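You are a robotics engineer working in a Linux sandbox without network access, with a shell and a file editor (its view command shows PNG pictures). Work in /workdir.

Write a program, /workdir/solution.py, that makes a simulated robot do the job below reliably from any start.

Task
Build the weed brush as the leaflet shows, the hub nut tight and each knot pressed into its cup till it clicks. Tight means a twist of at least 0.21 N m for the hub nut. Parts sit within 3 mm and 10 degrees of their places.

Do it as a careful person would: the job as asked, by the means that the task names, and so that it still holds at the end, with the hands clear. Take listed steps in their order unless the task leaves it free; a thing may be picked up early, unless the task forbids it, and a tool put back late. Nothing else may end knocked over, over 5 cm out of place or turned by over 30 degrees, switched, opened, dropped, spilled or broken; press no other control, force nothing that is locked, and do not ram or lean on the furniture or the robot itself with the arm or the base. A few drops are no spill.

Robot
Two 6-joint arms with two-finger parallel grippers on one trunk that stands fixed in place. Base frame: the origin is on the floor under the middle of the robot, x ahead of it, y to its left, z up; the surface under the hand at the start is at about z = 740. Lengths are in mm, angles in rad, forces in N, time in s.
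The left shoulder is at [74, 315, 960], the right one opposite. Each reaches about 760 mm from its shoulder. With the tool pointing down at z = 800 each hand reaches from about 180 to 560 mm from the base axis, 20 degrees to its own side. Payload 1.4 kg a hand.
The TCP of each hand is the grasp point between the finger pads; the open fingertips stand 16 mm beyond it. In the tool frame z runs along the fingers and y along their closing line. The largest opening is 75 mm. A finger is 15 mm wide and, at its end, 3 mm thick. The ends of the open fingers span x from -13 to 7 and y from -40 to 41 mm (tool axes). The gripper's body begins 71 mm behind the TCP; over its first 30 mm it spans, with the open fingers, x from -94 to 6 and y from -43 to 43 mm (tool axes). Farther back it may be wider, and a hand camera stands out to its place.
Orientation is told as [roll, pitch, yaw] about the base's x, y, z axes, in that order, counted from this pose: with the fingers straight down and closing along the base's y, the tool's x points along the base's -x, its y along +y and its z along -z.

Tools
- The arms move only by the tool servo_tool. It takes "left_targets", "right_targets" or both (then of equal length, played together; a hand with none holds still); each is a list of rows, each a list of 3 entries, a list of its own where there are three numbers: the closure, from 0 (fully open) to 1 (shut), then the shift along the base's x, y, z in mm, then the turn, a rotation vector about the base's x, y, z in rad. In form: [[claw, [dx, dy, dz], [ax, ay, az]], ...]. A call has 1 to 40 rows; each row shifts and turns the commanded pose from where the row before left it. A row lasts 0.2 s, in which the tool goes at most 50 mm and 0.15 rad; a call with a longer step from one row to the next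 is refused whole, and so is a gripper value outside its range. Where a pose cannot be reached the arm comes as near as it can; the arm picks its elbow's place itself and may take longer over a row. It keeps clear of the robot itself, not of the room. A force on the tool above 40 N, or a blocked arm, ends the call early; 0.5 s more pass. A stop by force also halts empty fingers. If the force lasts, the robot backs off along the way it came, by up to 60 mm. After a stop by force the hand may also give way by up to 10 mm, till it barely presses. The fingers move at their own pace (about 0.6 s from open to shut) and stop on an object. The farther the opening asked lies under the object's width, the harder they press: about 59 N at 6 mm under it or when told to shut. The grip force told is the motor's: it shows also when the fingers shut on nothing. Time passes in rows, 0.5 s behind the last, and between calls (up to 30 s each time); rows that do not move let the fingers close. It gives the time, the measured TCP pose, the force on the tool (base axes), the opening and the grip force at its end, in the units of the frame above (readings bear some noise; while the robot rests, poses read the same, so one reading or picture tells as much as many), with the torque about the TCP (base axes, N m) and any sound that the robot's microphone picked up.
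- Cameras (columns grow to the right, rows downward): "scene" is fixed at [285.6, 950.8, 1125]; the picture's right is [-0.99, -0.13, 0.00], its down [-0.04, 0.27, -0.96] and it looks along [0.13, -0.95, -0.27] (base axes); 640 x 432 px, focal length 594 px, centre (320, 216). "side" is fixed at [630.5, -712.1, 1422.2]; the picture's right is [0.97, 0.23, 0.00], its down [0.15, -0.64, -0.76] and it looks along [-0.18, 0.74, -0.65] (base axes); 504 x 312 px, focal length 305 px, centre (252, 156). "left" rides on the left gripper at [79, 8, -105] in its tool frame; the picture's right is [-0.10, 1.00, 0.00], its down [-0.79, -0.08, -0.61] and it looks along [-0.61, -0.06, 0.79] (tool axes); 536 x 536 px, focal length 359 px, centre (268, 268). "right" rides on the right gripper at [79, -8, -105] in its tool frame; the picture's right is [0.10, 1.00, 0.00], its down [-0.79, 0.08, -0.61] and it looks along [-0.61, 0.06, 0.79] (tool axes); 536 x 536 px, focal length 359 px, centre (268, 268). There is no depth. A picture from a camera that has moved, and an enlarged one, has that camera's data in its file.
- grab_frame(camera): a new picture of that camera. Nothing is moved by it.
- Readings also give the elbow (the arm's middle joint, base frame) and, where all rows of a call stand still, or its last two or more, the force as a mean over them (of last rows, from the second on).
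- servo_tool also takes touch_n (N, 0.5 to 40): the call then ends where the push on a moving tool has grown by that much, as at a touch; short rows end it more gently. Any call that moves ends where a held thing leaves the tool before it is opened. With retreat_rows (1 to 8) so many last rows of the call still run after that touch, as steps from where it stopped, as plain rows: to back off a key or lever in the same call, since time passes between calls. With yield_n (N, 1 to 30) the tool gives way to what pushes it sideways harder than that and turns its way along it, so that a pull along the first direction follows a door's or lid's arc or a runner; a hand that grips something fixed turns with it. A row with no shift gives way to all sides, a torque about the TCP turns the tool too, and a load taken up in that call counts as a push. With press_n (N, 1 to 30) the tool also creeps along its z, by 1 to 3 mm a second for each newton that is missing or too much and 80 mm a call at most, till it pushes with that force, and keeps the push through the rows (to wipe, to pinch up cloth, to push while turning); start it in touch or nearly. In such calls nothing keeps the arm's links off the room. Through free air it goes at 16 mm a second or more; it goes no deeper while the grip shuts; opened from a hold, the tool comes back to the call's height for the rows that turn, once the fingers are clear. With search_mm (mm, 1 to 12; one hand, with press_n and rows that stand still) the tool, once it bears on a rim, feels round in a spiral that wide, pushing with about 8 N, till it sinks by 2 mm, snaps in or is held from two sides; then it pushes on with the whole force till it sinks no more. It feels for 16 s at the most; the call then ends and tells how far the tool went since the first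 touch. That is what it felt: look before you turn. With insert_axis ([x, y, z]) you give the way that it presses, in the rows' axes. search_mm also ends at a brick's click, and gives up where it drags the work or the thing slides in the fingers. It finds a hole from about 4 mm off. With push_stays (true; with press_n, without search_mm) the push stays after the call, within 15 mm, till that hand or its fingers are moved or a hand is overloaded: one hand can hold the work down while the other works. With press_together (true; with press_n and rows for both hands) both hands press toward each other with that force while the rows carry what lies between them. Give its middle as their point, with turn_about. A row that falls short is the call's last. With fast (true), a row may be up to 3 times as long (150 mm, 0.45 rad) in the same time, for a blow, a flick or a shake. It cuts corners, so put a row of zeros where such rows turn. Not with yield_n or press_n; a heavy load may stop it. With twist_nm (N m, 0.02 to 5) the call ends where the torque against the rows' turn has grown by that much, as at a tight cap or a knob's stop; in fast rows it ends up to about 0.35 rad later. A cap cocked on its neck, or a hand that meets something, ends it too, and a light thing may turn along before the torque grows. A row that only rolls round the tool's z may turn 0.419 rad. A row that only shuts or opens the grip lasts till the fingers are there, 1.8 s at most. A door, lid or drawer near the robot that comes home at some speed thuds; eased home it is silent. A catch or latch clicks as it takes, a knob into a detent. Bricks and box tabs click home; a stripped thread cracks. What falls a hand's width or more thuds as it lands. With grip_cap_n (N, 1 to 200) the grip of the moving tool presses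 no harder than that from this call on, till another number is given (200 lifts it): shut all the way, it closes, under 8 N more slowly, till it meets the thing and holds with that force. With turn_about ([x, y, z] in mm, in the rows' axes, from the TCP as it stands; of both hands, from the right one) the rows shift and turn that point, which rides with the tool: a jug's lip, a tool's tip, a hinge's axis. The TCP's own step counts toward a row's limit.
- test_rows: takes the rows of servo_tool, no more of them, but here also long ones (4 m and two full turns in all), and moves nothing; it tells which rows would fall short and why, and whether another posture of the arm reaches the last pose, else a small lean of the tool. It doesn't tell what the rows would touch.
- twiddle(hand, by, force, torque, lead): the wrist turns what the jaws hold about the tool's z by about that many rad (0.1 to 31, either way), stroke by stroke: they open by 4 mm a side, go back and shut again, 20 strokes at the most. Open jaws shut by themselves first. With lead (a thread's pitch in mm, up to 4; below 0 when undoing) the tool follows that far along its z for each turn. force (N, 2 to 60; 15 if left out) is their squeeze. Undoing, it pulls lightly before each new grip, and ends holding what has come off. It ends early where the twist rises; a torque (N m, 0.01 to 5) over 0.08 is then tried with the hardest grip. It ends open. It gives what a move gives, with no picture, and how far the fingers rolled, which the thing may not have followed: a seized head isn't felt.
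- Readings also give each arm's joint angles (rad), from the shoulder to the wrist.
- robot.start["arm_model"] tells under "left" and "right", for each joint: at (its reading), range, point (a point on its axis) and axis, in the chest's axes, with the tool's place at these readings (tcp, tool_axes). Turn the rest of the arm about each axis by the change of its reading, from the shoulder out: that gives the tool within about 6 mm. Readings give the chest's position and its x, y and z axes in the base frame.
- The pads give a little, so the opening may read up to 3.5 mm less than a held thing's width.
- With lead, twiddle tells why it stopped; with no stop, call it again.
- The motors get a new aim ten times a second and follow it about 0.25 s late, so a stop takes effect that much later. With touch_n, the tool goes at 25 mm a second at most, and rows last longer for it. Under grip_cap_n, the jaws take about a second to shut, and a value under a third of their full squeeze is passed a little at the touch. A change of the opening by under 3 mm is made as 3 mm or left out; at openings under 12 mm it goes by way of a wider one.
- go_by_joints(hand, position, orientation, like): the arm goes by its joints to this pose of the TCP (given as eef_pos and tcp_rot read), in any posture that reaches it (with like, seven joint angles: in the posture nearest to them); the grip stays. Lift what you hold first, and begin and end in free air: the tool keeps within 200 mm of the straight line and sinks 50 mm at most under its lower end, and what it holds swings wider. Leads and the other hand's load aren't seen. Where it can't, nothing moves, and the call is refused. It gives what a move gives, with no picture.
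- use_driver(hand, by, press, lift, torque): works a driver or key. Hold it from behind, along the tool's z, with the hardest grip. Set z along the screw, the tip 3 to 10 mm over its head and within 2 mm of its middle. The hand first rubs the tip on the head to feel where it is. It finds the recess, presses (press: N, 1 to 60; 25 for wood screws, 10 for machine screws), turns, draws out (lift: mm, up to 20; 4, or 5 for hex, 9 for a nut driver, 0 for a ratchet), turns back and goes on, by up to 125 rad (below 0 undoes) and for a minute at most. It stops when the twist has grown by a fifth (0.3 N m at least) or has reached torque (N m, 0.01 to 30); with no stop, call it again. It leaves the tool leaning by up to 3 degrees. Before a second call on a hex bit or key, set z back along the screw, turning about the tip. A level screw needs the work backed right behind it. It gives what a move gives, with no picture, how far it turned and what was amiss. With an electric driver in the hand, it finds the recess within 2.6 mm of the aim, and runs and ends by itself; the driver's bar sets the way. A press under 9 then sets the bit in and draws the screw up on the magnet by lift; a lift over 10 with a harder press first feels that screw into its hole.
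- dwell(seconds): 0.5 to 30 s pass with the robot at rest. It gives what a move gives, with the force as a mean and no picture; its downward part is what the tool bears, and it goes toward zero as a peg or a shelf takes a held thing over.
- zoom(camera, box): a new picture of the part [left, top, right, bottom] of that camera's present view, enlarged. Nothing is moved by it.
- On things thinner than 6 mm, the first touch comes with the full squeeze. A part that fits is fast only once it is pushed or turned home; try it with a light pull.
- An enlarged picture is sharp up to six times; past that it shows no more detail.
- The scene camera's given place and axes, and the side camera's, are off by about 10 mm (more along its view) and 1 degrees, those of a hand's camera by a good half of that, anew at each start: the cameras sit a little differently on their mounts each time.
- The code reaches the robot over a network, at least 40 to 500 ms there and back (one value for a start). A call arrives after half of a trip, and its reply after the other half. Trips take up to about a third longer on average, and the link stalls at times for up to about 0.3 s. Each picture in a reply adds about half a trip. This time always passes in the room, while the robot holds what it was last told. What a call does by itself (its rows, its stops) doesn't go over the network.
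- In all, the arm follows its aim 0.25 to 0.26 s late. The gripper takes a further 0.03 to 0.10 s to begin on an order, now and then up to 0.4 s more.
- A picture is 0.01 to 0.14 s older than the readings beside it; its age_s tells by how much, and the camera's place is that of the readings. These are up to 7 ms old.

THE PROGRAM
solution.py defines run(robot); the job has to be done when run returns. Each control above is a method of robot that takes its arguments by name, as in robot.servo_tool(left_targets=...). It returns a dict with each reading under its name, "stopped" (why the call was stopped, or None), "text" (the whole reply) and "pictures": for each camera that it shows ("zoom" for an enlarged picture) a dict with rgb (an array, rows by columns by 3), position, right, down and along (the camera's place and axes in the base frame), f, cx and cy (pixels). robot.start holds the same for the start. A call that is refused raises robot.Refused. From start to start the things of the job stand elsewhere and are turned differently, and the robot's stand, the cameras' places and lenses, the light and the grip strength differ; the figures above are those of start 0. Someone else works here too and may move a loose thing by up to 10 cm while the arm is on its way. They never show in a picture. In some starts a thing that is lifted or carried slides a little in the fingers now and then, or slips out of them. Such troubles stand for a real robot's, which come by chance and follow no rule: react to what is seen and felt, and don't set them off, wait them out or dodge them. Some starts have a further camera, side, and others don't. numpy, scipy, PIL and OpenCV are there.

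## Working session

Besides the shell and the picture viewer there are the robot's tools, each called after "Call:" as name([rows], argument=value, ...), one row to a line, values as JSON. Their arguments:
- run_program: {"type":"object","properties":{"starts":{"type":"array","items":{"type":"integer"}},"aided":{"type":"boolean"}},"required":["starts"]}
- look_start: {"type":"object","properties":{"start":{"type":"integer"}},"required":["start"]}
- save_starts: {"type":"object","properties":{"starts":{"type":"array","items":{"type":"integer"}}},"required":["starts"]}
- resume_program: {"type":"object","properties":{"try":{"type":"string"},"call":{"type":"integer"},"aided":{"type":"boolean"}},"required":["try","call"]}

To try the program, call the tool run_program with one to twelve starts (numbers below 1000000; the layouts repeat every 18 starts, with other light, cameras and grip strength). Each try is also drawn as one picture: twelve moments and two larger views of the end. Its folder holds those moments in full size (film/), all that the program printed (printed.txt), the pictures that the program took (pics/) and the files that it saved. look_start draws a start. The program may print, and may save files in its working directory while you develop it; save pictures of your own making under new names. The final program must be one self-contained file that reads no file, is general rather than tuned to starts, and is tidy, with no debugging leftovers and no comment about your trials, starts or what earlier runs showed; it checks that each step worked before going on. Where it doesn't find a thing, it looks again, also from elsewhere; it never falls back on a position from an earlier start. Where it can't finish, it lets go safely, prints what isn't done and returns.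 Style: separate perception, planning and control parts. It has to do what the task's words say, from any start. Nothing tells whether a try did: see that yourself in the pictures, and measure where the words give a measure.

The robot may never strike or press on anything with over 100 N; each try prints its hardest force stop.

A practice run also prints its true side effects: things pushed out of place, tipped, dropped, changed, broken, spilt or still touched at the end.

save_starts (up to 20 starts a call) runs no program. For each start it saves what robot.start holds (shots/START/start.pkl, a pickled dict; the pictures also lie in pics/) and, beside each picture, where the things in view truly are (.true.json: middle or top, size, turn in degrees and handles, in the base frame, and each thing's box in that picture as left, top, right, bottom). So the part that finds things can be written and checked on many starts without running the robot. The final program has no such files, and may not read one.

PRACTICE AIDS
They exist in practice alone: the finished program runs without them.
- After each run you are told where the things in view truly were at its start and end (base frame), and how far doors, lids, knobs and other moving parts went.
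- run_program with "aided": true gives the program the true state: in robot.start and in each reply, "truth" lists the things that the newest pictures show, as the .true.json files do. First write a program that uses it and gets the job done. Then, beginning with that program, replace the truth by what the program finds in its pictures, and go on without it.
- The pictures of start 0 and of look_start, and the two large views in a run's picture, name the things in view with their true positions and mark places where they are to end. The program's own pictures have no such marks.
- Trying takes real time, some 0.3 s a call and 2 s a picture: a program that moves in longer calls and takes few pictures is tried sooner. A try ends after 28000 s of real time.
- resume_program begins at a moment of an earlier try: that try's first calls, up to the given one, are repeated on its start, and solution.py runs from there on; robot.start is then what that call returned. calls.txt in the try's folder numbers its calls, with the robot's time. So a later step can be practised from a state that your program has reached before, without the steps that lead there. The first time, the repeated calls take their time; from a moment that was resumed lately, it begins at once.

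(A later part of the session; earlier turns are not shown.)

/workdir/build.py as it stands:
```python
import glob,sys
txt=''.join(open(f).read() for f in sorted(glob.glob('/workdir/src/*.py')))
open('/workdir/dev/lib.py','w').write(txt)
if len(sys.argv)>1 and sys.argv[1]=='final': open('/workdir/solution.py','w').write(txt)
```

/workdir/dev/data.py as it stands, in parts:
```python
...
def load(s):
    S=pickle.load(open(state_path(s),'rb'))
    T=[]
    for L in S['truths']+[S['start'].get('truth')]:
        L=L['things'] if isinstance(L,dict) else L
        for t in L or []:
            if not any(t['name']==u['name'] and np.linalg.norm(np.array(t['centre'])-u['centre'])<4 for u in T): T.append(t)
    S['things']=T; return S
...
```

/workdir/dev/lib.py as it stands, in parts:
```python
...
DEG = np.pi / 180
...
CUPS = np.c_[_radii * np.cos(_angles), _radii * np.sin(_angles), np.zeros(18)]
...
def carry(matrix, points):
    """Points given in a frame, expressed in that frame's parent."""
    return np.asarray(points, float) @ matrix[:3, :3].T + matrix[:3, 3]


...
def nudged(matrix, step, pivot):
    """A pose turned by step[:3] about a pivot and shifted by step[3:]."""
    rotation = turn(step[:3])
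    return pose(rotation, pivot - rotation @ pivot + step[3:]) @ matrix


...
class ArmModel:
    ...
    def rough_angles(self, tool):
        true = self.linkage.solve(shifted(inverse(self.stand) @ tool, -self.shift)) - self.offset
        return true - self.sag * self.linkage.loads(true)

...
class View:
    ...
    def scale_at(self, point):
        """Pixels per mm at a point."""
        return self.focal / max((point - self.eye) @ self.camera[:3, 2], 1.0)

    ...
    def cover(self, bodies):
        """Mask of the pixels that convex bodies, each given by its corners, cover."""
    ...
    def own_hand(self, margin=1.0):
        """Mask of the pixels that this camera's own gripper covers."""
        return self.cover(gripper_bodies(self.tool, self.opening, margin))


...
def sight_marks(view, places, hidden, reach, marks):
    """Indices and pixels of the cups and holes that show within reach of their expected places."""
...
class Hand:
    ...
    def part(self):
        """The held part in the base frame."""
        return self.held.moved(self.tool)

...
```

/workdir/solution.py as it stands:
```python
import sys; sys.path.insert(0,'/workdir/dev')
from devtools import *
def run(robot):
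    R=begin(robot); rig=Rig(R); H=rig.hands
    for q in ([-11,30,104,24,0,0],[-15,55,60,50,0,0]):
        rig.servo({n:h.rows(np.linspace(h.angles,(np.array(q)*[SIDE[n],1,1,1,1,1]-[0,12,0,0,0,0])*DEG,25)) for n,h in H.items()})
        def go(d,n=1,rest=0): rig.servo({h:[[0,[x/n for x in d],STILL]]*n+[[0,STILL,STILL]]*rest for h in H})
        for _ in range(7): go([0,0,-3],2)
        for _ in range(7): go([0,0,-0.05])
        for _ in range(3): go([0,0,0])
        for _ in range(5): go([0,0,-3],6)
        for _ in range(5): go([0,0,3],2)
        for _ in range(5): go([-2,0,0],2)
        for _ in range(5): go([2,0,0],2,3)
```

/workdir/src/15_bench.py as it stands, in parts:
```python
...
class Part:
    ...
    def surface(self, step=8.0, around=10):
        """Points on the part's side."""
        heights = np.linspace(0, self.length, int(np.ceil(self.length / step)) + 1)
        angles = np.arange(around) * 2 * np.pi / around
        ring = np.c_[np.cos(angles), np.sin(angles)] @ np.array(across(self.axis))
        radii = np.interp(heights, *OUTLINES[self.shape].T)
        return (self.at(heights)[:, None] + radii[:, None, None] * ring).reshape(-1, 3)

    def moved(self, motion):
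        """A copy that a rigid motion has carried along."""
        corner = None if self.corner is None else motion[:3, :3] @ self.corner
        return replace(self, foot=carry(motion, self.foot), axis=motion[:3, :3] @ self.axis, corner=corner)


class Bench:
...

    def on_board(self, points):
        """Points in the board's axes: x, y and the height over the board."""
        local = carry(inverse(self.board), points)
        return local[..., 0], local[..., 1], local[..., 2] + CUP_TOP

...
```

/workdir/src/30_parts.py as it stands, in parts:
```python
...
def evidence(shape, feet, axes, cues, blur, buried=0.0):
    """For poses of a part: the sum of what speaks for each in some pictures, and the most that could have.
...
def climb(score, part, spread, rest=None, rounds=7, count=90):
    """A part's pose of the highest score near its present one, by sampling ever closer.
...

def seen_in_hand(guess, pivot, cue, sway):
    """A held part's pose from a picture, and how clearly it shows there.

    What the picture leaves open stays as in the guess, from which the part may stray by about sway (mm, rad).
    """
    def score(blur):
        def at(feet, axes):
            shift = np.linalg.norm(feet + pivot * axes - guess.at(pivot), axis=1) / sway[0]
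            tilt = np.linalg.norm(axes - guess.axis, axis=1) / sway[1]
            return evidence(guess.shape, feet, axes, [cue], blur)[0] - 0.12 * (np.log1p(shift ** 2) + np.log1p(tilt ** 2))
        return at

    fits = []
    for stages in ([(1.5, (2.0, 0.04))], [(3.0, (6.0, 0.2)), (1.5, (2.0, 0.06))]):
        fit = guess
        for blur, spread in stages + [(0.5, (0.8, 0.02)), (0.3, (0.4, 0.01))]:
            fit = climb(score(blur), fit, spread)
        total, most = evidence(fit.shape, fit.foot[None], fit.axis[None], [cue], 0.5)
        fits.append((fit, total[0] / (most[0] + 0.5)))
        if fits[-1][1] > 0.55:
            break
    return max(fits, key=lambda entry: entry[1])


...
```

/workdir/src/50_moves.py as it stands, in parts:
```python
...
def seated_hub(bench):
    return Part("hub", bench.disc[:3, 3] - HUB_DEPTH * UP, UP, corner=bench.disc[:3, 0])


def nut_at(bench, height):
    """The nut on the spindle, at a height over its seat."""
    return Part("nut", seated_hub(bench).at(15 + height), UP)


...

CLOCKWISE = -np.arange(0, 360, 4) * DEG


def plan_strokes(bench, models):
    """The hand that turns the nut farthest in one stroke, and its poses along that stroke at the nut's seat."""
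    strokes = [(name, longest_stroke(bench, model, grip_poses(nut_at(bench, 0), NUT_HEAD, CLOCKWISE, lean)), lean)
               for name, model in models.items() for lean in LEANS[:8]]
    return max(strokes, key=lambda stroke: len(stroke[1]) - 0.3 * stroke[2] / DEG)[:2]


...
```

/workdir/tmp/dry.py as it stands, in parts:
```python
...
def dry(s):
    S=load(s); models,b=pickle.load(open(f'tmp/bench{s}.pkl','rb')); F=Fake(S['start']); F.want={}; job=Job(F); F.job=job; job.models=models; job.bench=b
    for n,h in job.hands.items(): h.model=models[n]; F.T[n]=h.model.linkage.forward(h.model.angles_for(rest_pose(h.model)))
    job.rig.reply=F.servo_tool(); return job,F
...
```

```bash
cd /workdir; cat runs/015_start3/solution.py | cut -c1-220; cat runs/015_start3/out.txt | cut -c1-200 | tail -60; cat runs/016_start3/solution.py | cut -c1-220
```

```text
import sys; sys.path.insert(0,'/workdir/dev')
from devtools import *
def run(robot):
    R=begin(robot); job,S=load_state(R,'/workdir/tmp/cal3.pkl')
    g=job.hands['right']; sp=job.disc[:3,3]; psi=g.model.heading_to(sp); g.set_opening(0)
    def arc(z0,z1,a,b,lean=25):
        T=np.array([padded(np.r_[sp[:2],z],psi+t*DEG,lean) for z,t in zip(np.linspace(z0,z1,30),np.linspace(a,b,30))])
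        path=g.model.angles_for(T); return path+(g.angles-path[0])*np.linspace(1,0,30)[:,None]**3
    def rep(tag): print(tag,near_truth(R,sp+[0,0,15],'nut','right'),carry(g.tool,[0,0,10]),g.reading('moment'),g.reading('wrist_force'))
    g.follow(arc(810,810,0,50),rest=2); rep('up')
    z=810
    for k in range(7):
        z-=3; g.line(padded(np.r_[sp[:2],z],psi+50*DEG,25),speed=.2,rest=3); rep('down %d'%z)
        if g.reading('wrist_force')[2]>3: break
    for k in range(8):
        z=carry(g.tool,[0,0,10])[2]
        g.follow(arc(z-(3 if k<2 else 0),z-(3 if k<2 else 0),50,-50),rest=3,twist_nm=0.3); rep('turned')
        if g.rig.reply['stopped']: print(g.rig.reply['text']); break
        g.grip(44); g.follow(arc(z,z,-50,50),rest=2); rep('back'); g.grip(0)
    scene_zoom(R,sp+[0,0,15],50)
  #5 t=188.8  r[5] p=[505.7, 25.4, 811.7] F=[0.4, 0.3, -0.7] w=28.7/55.0   
down 804 {'name': 'hub nut', 'centre': [503.0, 30.0, 797.0], 'yaw': 92.0, 'tilt': 1} [504.59  29.7  801.03] [-0.03, 0.01, 0.0] [0.4, 0.3, -0.7]
  #7 t=190.6  r[5] p=[506.2, 26.1, 813.1] F=[-0.6, 0.0, -0.8] w=28.7/55.1   
down 801 {'name': 'hub nut', 'centre': [504.0, 30.0, 799.0], 'yaw': 92.0, 'tilt': 0} [505.06  30.4  802.41] [-0.01, 0.01, 0.04] [-0.6, 0.0, -0.8]
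  #9 t=192.3  r[5] p=[507.4, 26.1, 811.8] F=[-0.1, -0.2, 0.3] w=28.7/54.7   
down 798 {'name': 'hub nut', 'centre': [506.0, 30.0, 797.0], 'yaw': 91.0, 'tilt': 1} [506.29  30.35 801.12] [0.03, 0.01, 0.01] [-0.1, -0.2, 0.3]
  #11 t=194.2  r[6] p=[506.1, 27.0, 806.5] F=[1.6, 0.8, 0.9] w=28.7/54.5   
down 795 {'name': 'hub nut', 'centre': [505.0, 30.0, 792.0], 'yaw': 91.0, 'tilt': 0} [505.06  31.26 795.82] [-0.09, 0.28, 0.01] [1.6, 0.8, 0.9]
  #13 t=195.9  r[5] p=[506.5, 26.5, 806.2] F=[0.3, -0.6, 1.2] w=28.7/54.9   
down 792 {'name': 'hub nut', 'centre': [505.0, 30.0, 792.0], 'yaw': 91.0, 'tilt': 0} [505.46  30.75 795.53] [-0.02, 0.06, -0.01] [0.3, -0.6, 1.2]
  #15 t=197.6  r[5] p=[506.4, 26.5, 806.0] F=[1.2, 0.4, 4.4] w=28.7/54.9   
down 789 {'name': 'hub nut', 'centre': [505.0, 30.0, 792.0], 'yaw': 91.0, 'tilt': 0} [505.36  30.76 795.33] [-0.1, 0.27, 0.03] [1.2, 0.4, 4.4]
  #17 t=201.9  r[18] p=[502.0, 28.3, 804.3] F=[0.0, 0.0, 3.8] w=28.7/54.7 {'twist_nm': 0.3}  
turned {'name': 'hub nut', 'centre': [505.0, 30.0, 792.0], 'yaw': -8.0, 'tilt': 0} [506.94  28.83 794.91] [-0.28, 0.16, 0.03] [0.0, 0.0, 3.8]
  #19 t=203.2  r[2] p=[501.0, 28.0, 793.9] F=[0.1, -0.2, -0.2] w=43.8/0.0   
  #20 t=207.2  r[17] p=[505.8, 28.0, 805.1] F=[0.0, -0.5, -0.2] w=43.8/0.1   
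back {'name': 'hub nut', 'centre': [505.0, 30.0, 792.0], 'yaw': -8.0, 'tilt': 0} [504.69  32.2  794.36] [-0.01, 0.0, -0.02] [0.0, -0.5, -0.2]
  #22 t=208.6  r[2] p=[506.9, 28.5, 803.4] F=[0.1, -0.1, 0.9] w=28.7/55.2   
  #23 t=212.8  r[18] p=[503.0, 28.3, 801.4] F=[-1.1, 0.5, 0.4] w=28.7/55.3 {'twist_nm': 0.3}  
turned {'name': 'hub nut', 'centre': [505.0, 30.0, 791.0], 'yaw': -106.0, 'tilt': 0} [508.03  28.72 792.09] [-0.34, 0.02, 0.03] [-1.1, 0.5, 0.4]
  #25 t=214.1  r[2] p=[500.2, 27.4, 801.7] F=[-2.1, -1.1, 0.6] w=43.8/0.0   
  #26 t=218.1  r[17] p=[504.1, 27.0, 803.5] F=[-1.4, -0.1, 0.8] w=43.8/0.1   
back {'name': 'hub nut', 'centre': [505.0, 30.0, 791.0], 'yaw': -106.0, 'tilt': 0} [503.1   31.12 792.76] [-0.02, 0.0, 0.02] [-1.4, -0.1, 0.8]
  #28 t=219.4  r[2] p=[506.6, 27.1, 802.4] F=[-3.3, -2.0, -0.5] w=28.7/55.0   
  #29 t=223.6  r[18] p=[501.2, 28.7, 801.0] F=[-0.3, 0.3, 1.2] w=28.7/54.5 {'twist_nm': 0.3}  
turned {'name': 'hub nut', 'centre': [504.0, 30.0, 791.0], 'yaw': 154.0, 'tilt': 0} [506.22  29.13 791.64] [-0.1, -0.06, 0.03] [-0.3, 0.3, 1.2]
  #31 t=224.9  r[2] p=[500.9, 29.2, 801.6] F=[-0.8, -0.9, -0.2] w=43.8/0.1   
  #32 t=228.9  r[17] p=[503.3, 26.8, 802.0] F=[-0.2, -0.4, -0.4] w=43.8/0.1   
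back {'name': 'hub nut', 'centre': [504.0, 30.0, 791.0], 'yaw': 154.0, 'tilt': 0} [502.43  30.86 791.29] [-0.04, 0.0, -0.02] [-0.2, -0.4, -0.4]
  #34 t=230.2  r[2] p=[504.8, 27.7, 802.3] F=[1.6, 1.1, 1.1] w=29.0/54.9   
  #35 t=234.4  r[18] p=[500.8, 28.3, 800.5] F=[-1.1, -0.8, 0.7] w=28.7/55.1 {'twist_nm': 0.3}  
turned {'name': 'hub nut', 'centre': [503.0, 30.0, 791.0], 'yaw': 56.0, 'tilt': 0} [505.77  28.73 791.07] [-0.26, -0.12, 0.0] [-1.1, -0.8, 0.7]
  #37 t=235.8  r[2] p=[499.8, 28.7, 800.7] F=[-1.0, -2.3, 0.6] w=43.8/0.0   
  #38 t=239.8  r[17] p=[505.2, 26.2, 803.3] F=[0.0, 0.0, -0.6] w=43.8/0.0   
back {'name': 'hub nut', 'centre': [503.0, 30.0, 791.0], 'yaw': 56.0, 'tilt': 0} [504.24  30.36 792.6 ] [-0.03, 0.0, 0.0] [0.0, 0.0, -0.6]
  #40 t=241.1  r[2] p=[505.5, 26.1, 801.1] F=[-1.3, 0.1, 0.3] w=29.0/55.2   
  #41 t=245.3  r[18] p=[500.0, 28.8, 799.5] F=[-1.0, -1.0, 0.1] w=29.0/55.2 {'twist_nm': 0.3}  
turned {'name': 'hub nut', 'centre': [503.0, 30.0, 790.0], 'yaw': -42.0, 'tilt': 0} [504.93  29.26 789.99] [-0.09, -0.02, 0.05] [-1.0, -1.0, 0.1]
  #43 t=246.6  r[2] p=[499.9, 28.8, 799.5] F=[-1.4, -0.3, -0.7] w=44.1/0.0   
  #44 t=250.6  r[17] p=[505.0, 26.6, 802.0] F=[-1.0, -0.8, -0.9] w=44.1/0.0   
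back {'name': 'hub nut', 'centre': [503.0, 30.0, 790.0], 'yaw': -42.0, 'tilt': 0} [504.1   30.8  791.34] [0.01, 0.02, -0.04] [-1.0, -0.8, -0.9]
  #46 t=252.4  r[2] p=[505.6, 26.9, 802.2] F=[0.9, 1.3, 0.8] w=28.7/54.8   
  #47 t=256.6  r[18] p=[500.9, 28.3, 800.7] F=[0.0, -0.2, -0.2] w=28.7/54.9 {'twist_nm': 0.3}  
turned {'name': 'hub nut', 'centre': [503.0, 30.0, 790.0], 'yaw': -141.0, 'tilt': 0} [505.79  28.78 791.18] [-0.09, 0.0, 0.03] [0.0, -0.2, -0.2]
  #49 t=257.9  r[2] p=[500.4, 28.6, 801.5] F=[-0.4, 0.3, -0.4] w=43.8/0.1   
  #50 t=261.9  r[17] p=[506.2, 26.2, 802.5] F=[-0.1, -0.3, 0.9] w=43.8/0.0   
back {'name': 'hub nut', 'centre': [503.0, 30.0, 790.0], 'yaw': -142.0, 'tilt': 0} [505.22  30.38 791.81] [0.03, 0.0, -0.02] [-0.1, -0.3, 0.9]
  #52 t=263.2  r[2] p=[505.7, 26.6, 802.6] F=[0.9, -0.2, 0.6] w=28.7/55.1   
  #53 t=267.4  r[18] p=[500.5, 29.1, 801.1] F=[0.1, -0.8, 0.6] w=28.7/55.1 {'twist_nm': 0.3}  
turned {'name': 'hub nut', 'centre': [504.0, 30.0, 790.0], 'yaw': 120.0, 'tilt': 0} [505.36  29.57 791.53] [-0.12, 0.05, 0.04] [0.1, -0.8, 0.6]
  #55 t=268.8  r[2] p=[501.2, 29.5, 801.8] F=[-0.3, -0.1, 0.2] w=43.8/0.1   
  #56 t=272.8  r[17] p=[504.5, 26.2, 798.3] F=[0.5, 1.1, -0.3] w=43.8/0.1   
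back {'name': 'hub nut', 'centre': [504.0, 30.0, 790.0], 'yaw': 120.0, 'tilt': 0} [503.64  30.42 787.66] [0.0, 0.03, 0.0] [0.5, 1.1, -0.3]
  #58 t=274.1  r[2] p=[505.3, 25.7, 800.0] F=[1.2, 0.9, 1.4] w=29.0/55.2   
  #59 t=278.3  r[18] p=[499.6, 29.3, 798.5] F=[-0.7, -0.6, 0.3] w=29.0/54.5 {'twist_nm': 0.3}  
turned {'name': 'hub nut', 'centre': [503.0, 30.0, 789.0], 'yaw': 21.0, 'tilt': 0} [504.5   29.71 788.94] [-0.05, -0.08, 0.02] [-0.7, -0.6, 0.3]
  #61 t=279.4  r[2] p=[499.7, 29.1, 798.4] F=[-1.1, 0.1, 0.2] w=43.8/0.0   
  #62 t=283.4  r[17] p=[507.6, 27.0, 803.2] F=[-2.1, -0.8, 0.4] w=43.8/0.0   
back {'name': 'hub nut', 'centre': [503.0, 30.0, 789.0], 'yaw': 21.0, 'tilt': 0} [506.59  31.24 792.53] [0.03, -0.01, 0.01] [-2.1, -0.8, 0.4]
  #64 t=284.8  r[2] p=[506.3, 27.5, 803.2] F=[0.6, 1.9, 0.7] w=28.7/55.3   
import sys; sys.path.insert(0,'/workdir/dev')
from devtools import *
def run(robot):
    R=begin(robot); job,S=load_state(R,'/workdir/tmp/cal3.pkl')
    g=job.hands['right']; sp=job.disc[:3,3]; psi=g.model.heading_to(sp); g.set_opening(0)
    def arc(z0,z1,a,b,lean=25):
        T=np.array([padded(np.r_[sp[:2],z],psi+t*DEG,lean) for z,t in zip(np.linspace(z0,z1,30),np.linspace(a,b,30))])
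        path=g.model.angles_for(T); return path+(g.angles-path[0])*np.linspace(1,0,30)[:,None]**3
    def rep(tag): print(tag,near_truth(R,sp+[0,0,15],'nut','right'),carry(g.tool,[0,0,10]),g.reading('moment'),g.reading('wrist_force'))
    for k in range(18):
        z=793-0.347*k
        g.follow(arc(z,z,50,-50),rest=2,twist_nm=0.15); rep('turned')
        if g.rig.reply['stopped']: print(g.rig.reply['text']); break
        g.grip(44); g.follow(arc(z,z,-50,50),rest=2); g.grip(0)
    scene_zoom(R,sp+[0,0,15],50); scene_zoom(R,sp,150)
```

```bash
cd /workdir; python3 - <<'E'
p='src/15_bench.py'; s=open(p).read()
s=s.replace('''    def on_board(self, points):''','''    def move_disc(self, motion):
        """Notes a motion of the disc, and with it of the parts that are fitted."""
        self.disc = motion @ self.disc
        self.parts = [part.moved(motion) if part.fitted else part for part in self.parts]

    def on_board(self, points):''')
open(p,'w').write(s)

p='src/30_parts.py'; s=open(p).read()
i=s.index('def seen_in_hand'); 
s=s[:i]+'''def seen_in_hand(guess, pivot, cue):
    """A held part's pose from a picture, and how clearly it shows there.

    One picture hardly tells depth, so the part slides along its axis only if it shows badly otherwise.
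    """
    def score(blur, hold):
        def at(feet, axes):
            shift = feet + pivot * axes - guess.at(pivot)
            astray = np.log1p((shift ** 2).sum(1) / 1.5 ** 2) + np.log1p(((axes - guess.axis) ** 2).sum(1) / (3 * DEG) ** 2)
            return evidence(guess.shape, feet, axes, [cue], blur)[0] - 0.12 * astray - hold * (shift @ guess.axis) ** 2
        return at

    fits = []
    for hold, handicap, stages in ((0.5, 0.0, [(1.5, (2.0, 0.04))]), (0.0, 0.1, [(3.0, (6.0, 0.2)), (1.5, (2.0, 0.06))])):
        fit = guess
        for blur, spread in stages + [(0.5, (0.8, 0.02)), (0.3, (0.4, 0.01))]:
            fit = climb(score(blur, hold), fit, spread)
        total, most = evidence(fit.shape, fit.foot[None], fit.axis[None], [cue], 0.5)
        fits.append((fit, total[0] / (most[0] + 0.5) - handicap))
        if fits[-1][1] > 0.55:
            break
    return max(fits, key=lambda entry: entry[1])


def disc_motion(view, bench, hiding, reach):
    """The motion that takes the disc from where the bench lists it to where a picture shows its cups, or None."""
    hidden = view.own_hand(2) | view.cover([part.surface(61) for part in bench.parts + hiding])
    places, middle = bench.marks, bench.disc[:3, 3]
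    found, pixels = sight_marks(view, places, hidden, reach, range(len(CUPS)))
    if not len(found):
        return None
    rays = view.rays(pixels)
    seen = view.eye + rays * (middle[2] - view.eye[2]) / rays[:, 2:]
    noise = 0.2 + 0.6 / np.array([[view.scale_at(point)] for point in seen])

    def motion(x):
        return nudged(np.eye(4), np.array([0, 0, x[2] / 100, x[0], x[1], 0]), middle)

    def misfit(x):
        return np.r_[((carry(motion(x), places[found]) - seen) / noise)[:, :2].ravel(), x / (0.4 * reach)]

    return motion(least_squares(misfit, np.zeros(3), loss="soft_l1").x)
'''
open(p,'w').write(s)

p='src/50_moves.py'; s=open(p).read()
s=s.replace('''CLOCKWISE = -np.arange(0, 360, 4) * DEG
''','''STROKE_STEP = 3 * DEG
CLOCKWISE = -STROKE_STEP * np.arange(120)
''').replace("len(stroke[1]) - 0.3 * stroke[2] / DEG","len(stroke[1]) - 0.4 * stroke[2] / DEG")
open(p,'w').write(s)
E
cat > tmp/strk.py <<'E'
import sys; sys.path.insert(0,'/workdir/dev')
from data import *
for s in range(18,36):
    models,b=pickle.load(open(f'tmp/bench{s}.pkl','rb'))
    b.parts+= [replace(seated_hub(b),fitted=True),replace(nut_at(b,8),fitted=True)]
    n,arc=plan_strokes(b,models); q=np.degrees(models[n].rough_angles(arc))
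    print(s,b.disc[:2,3],n,len(arc)*3,'lean',round(np.degrees(np.arccos(-arc[0,2,2]))),'elbow',q[:,2].min().round(),q[:,2].max().round(),'pitch',q[:,3].min().round(),q[:,3].max().round(),'tip',q[[0,-1],4].round(),'roll',q[[0,-1],5].round(),'travel',np.abs(np.diff(q,axis=0)).sum(0).round())
E
python3 build.py; ./py tmp/strk.py
```

```text
18 [506.21  30.49] left 225 lean 10 elbow 40.0 40.0 pitch 61.0 75.0 tip [-11.   8.] roll [-109.  111.] travel [  3.   0.   1.  27.  21. 220.]
19 [505.98  29.92] left 225 lean 10 elbow 46.0 46.0 pitch 56.0 70.0 tip [-11.   8.] roll [-109.  110.] travel [  3.   0.   0.  27.  21. 220.]
20 [456.44 -19.52] right 228 lean 5 elbow 45.0 64.0 pitch 64.0 66.0 tip [-6.  3.] roll [-109.  110.] travel [  7.  20.  38.   5.  10. 219.]
21 [505.19  30.45] left 153 lean 25 elbow 38.0 71.0 pitch 35.0 72.0 tip [-23.  25.] roll [-78.  77.] travel [  7.  32.  66.  73.  49. 155.]
22 [456.24 -19.39] right 231 lean 5 elbow 48.0 67.0 pitch 61.0 63.0 tip [-6.  3.] roll [-111.  111.] travel [  7.  19.  36.   4.  10. 222.]
23 [456.44 -19.83] right 231 lean 5 elbow 45.0 64.0 pitch 64.0 66.0 tip [-3.  6.] roll [-112.  110.] travel [  7.  20.  39.   5.  10. 222.]
24 [456.87  31.44] left 228 lean 5 elbow 52.0 69.0 pitch 60.0 62.0 tip [-3.  6.] roll [-110.  109.] travel [  7.  18.  33.   3.  11. 219.]
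25 [506.57  29.93] left 225 lean 10 elbow 37.0 38.0 pitch 63.0 77.0 tip [-8. 11.] roll [-110.  110.] travel [  3.   0.   1.  27.  21. 220.]
26 [456.04  30.32] left 231 lean 5 elbow 47.0 65.0 pitch 64.0 66.0 tip [-4.  5.] roll [-112.  110.] travel [  7.  19.  37.   4.  11. 222.]
27 [506.22  30.1 ] left 174 lean 15 elbow 38.0 54.0 pitch 50.0 73.0 tip [-13.  16.] roll [-85.  86.] travel [  1.  16.  33.  44.  30. 171.]
28 [555.97  30.4 ] left 120 lean 35 elbow 38.0 73.0 pitch 20.0 57.0 tip [-31.  31.] roll [-61.  59.] travel [ 12.  33.  69.  73.  62. 119.]
29 [456.02  30.41] left 231 lean 5 elbow 42.0 63.0 pitch 66.0 69.0 tip [-5.  4.] roll [-110.  112.] travel [  7.  21.  40.   6.  10. 222.]
30 [506.23  30.04] left 153 lean 20 elbow 38.0 62.0 pitch 43.0 71.0 tip [-17.  22.] roll [-76.  76.] travel [  4.  24.  48.  55.  39. 152.]
31 [506.47  30.11] left 162 lean 20 elbow 38.0 64.0 pitch 41.0 71.0 tip [-19.  20.] roll [-79.  83.] travel [  4.  25.  51.  60.  39. 162.]
32 [456.31  29.57] left 228 lean 5 elbow 54.0 70.0 pitch 59.0 60.0 tip [-2.  7.] roll [-109.  109.] travel [  7.  17.  32.   2.  10. 219.]
33 [456.49  30.35] left 228 lean 5 elbow 51.0 68.0 pitch 62.0 63.0 tip [-3.  6.] roll [-109.  109.] travel [  7.  18.  34.   3.  10. 219.]
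34 [548.9  -45.44] right 147 lean 30 elbow 37.0 77.0 pitch 21.0 64.0 tip [-30.  28.] roll [-74.  77.] travel [ 10.  38.  78.  85.  58. 151.]
35 [456.09 -20.92] right 231 lean 5 elbow 58.0 73.0 pitch 54.0 55.0 tip [-8.  1.] roll [-112.  110.] travel [  7.  16.  30.   1.  11. 222.]
```

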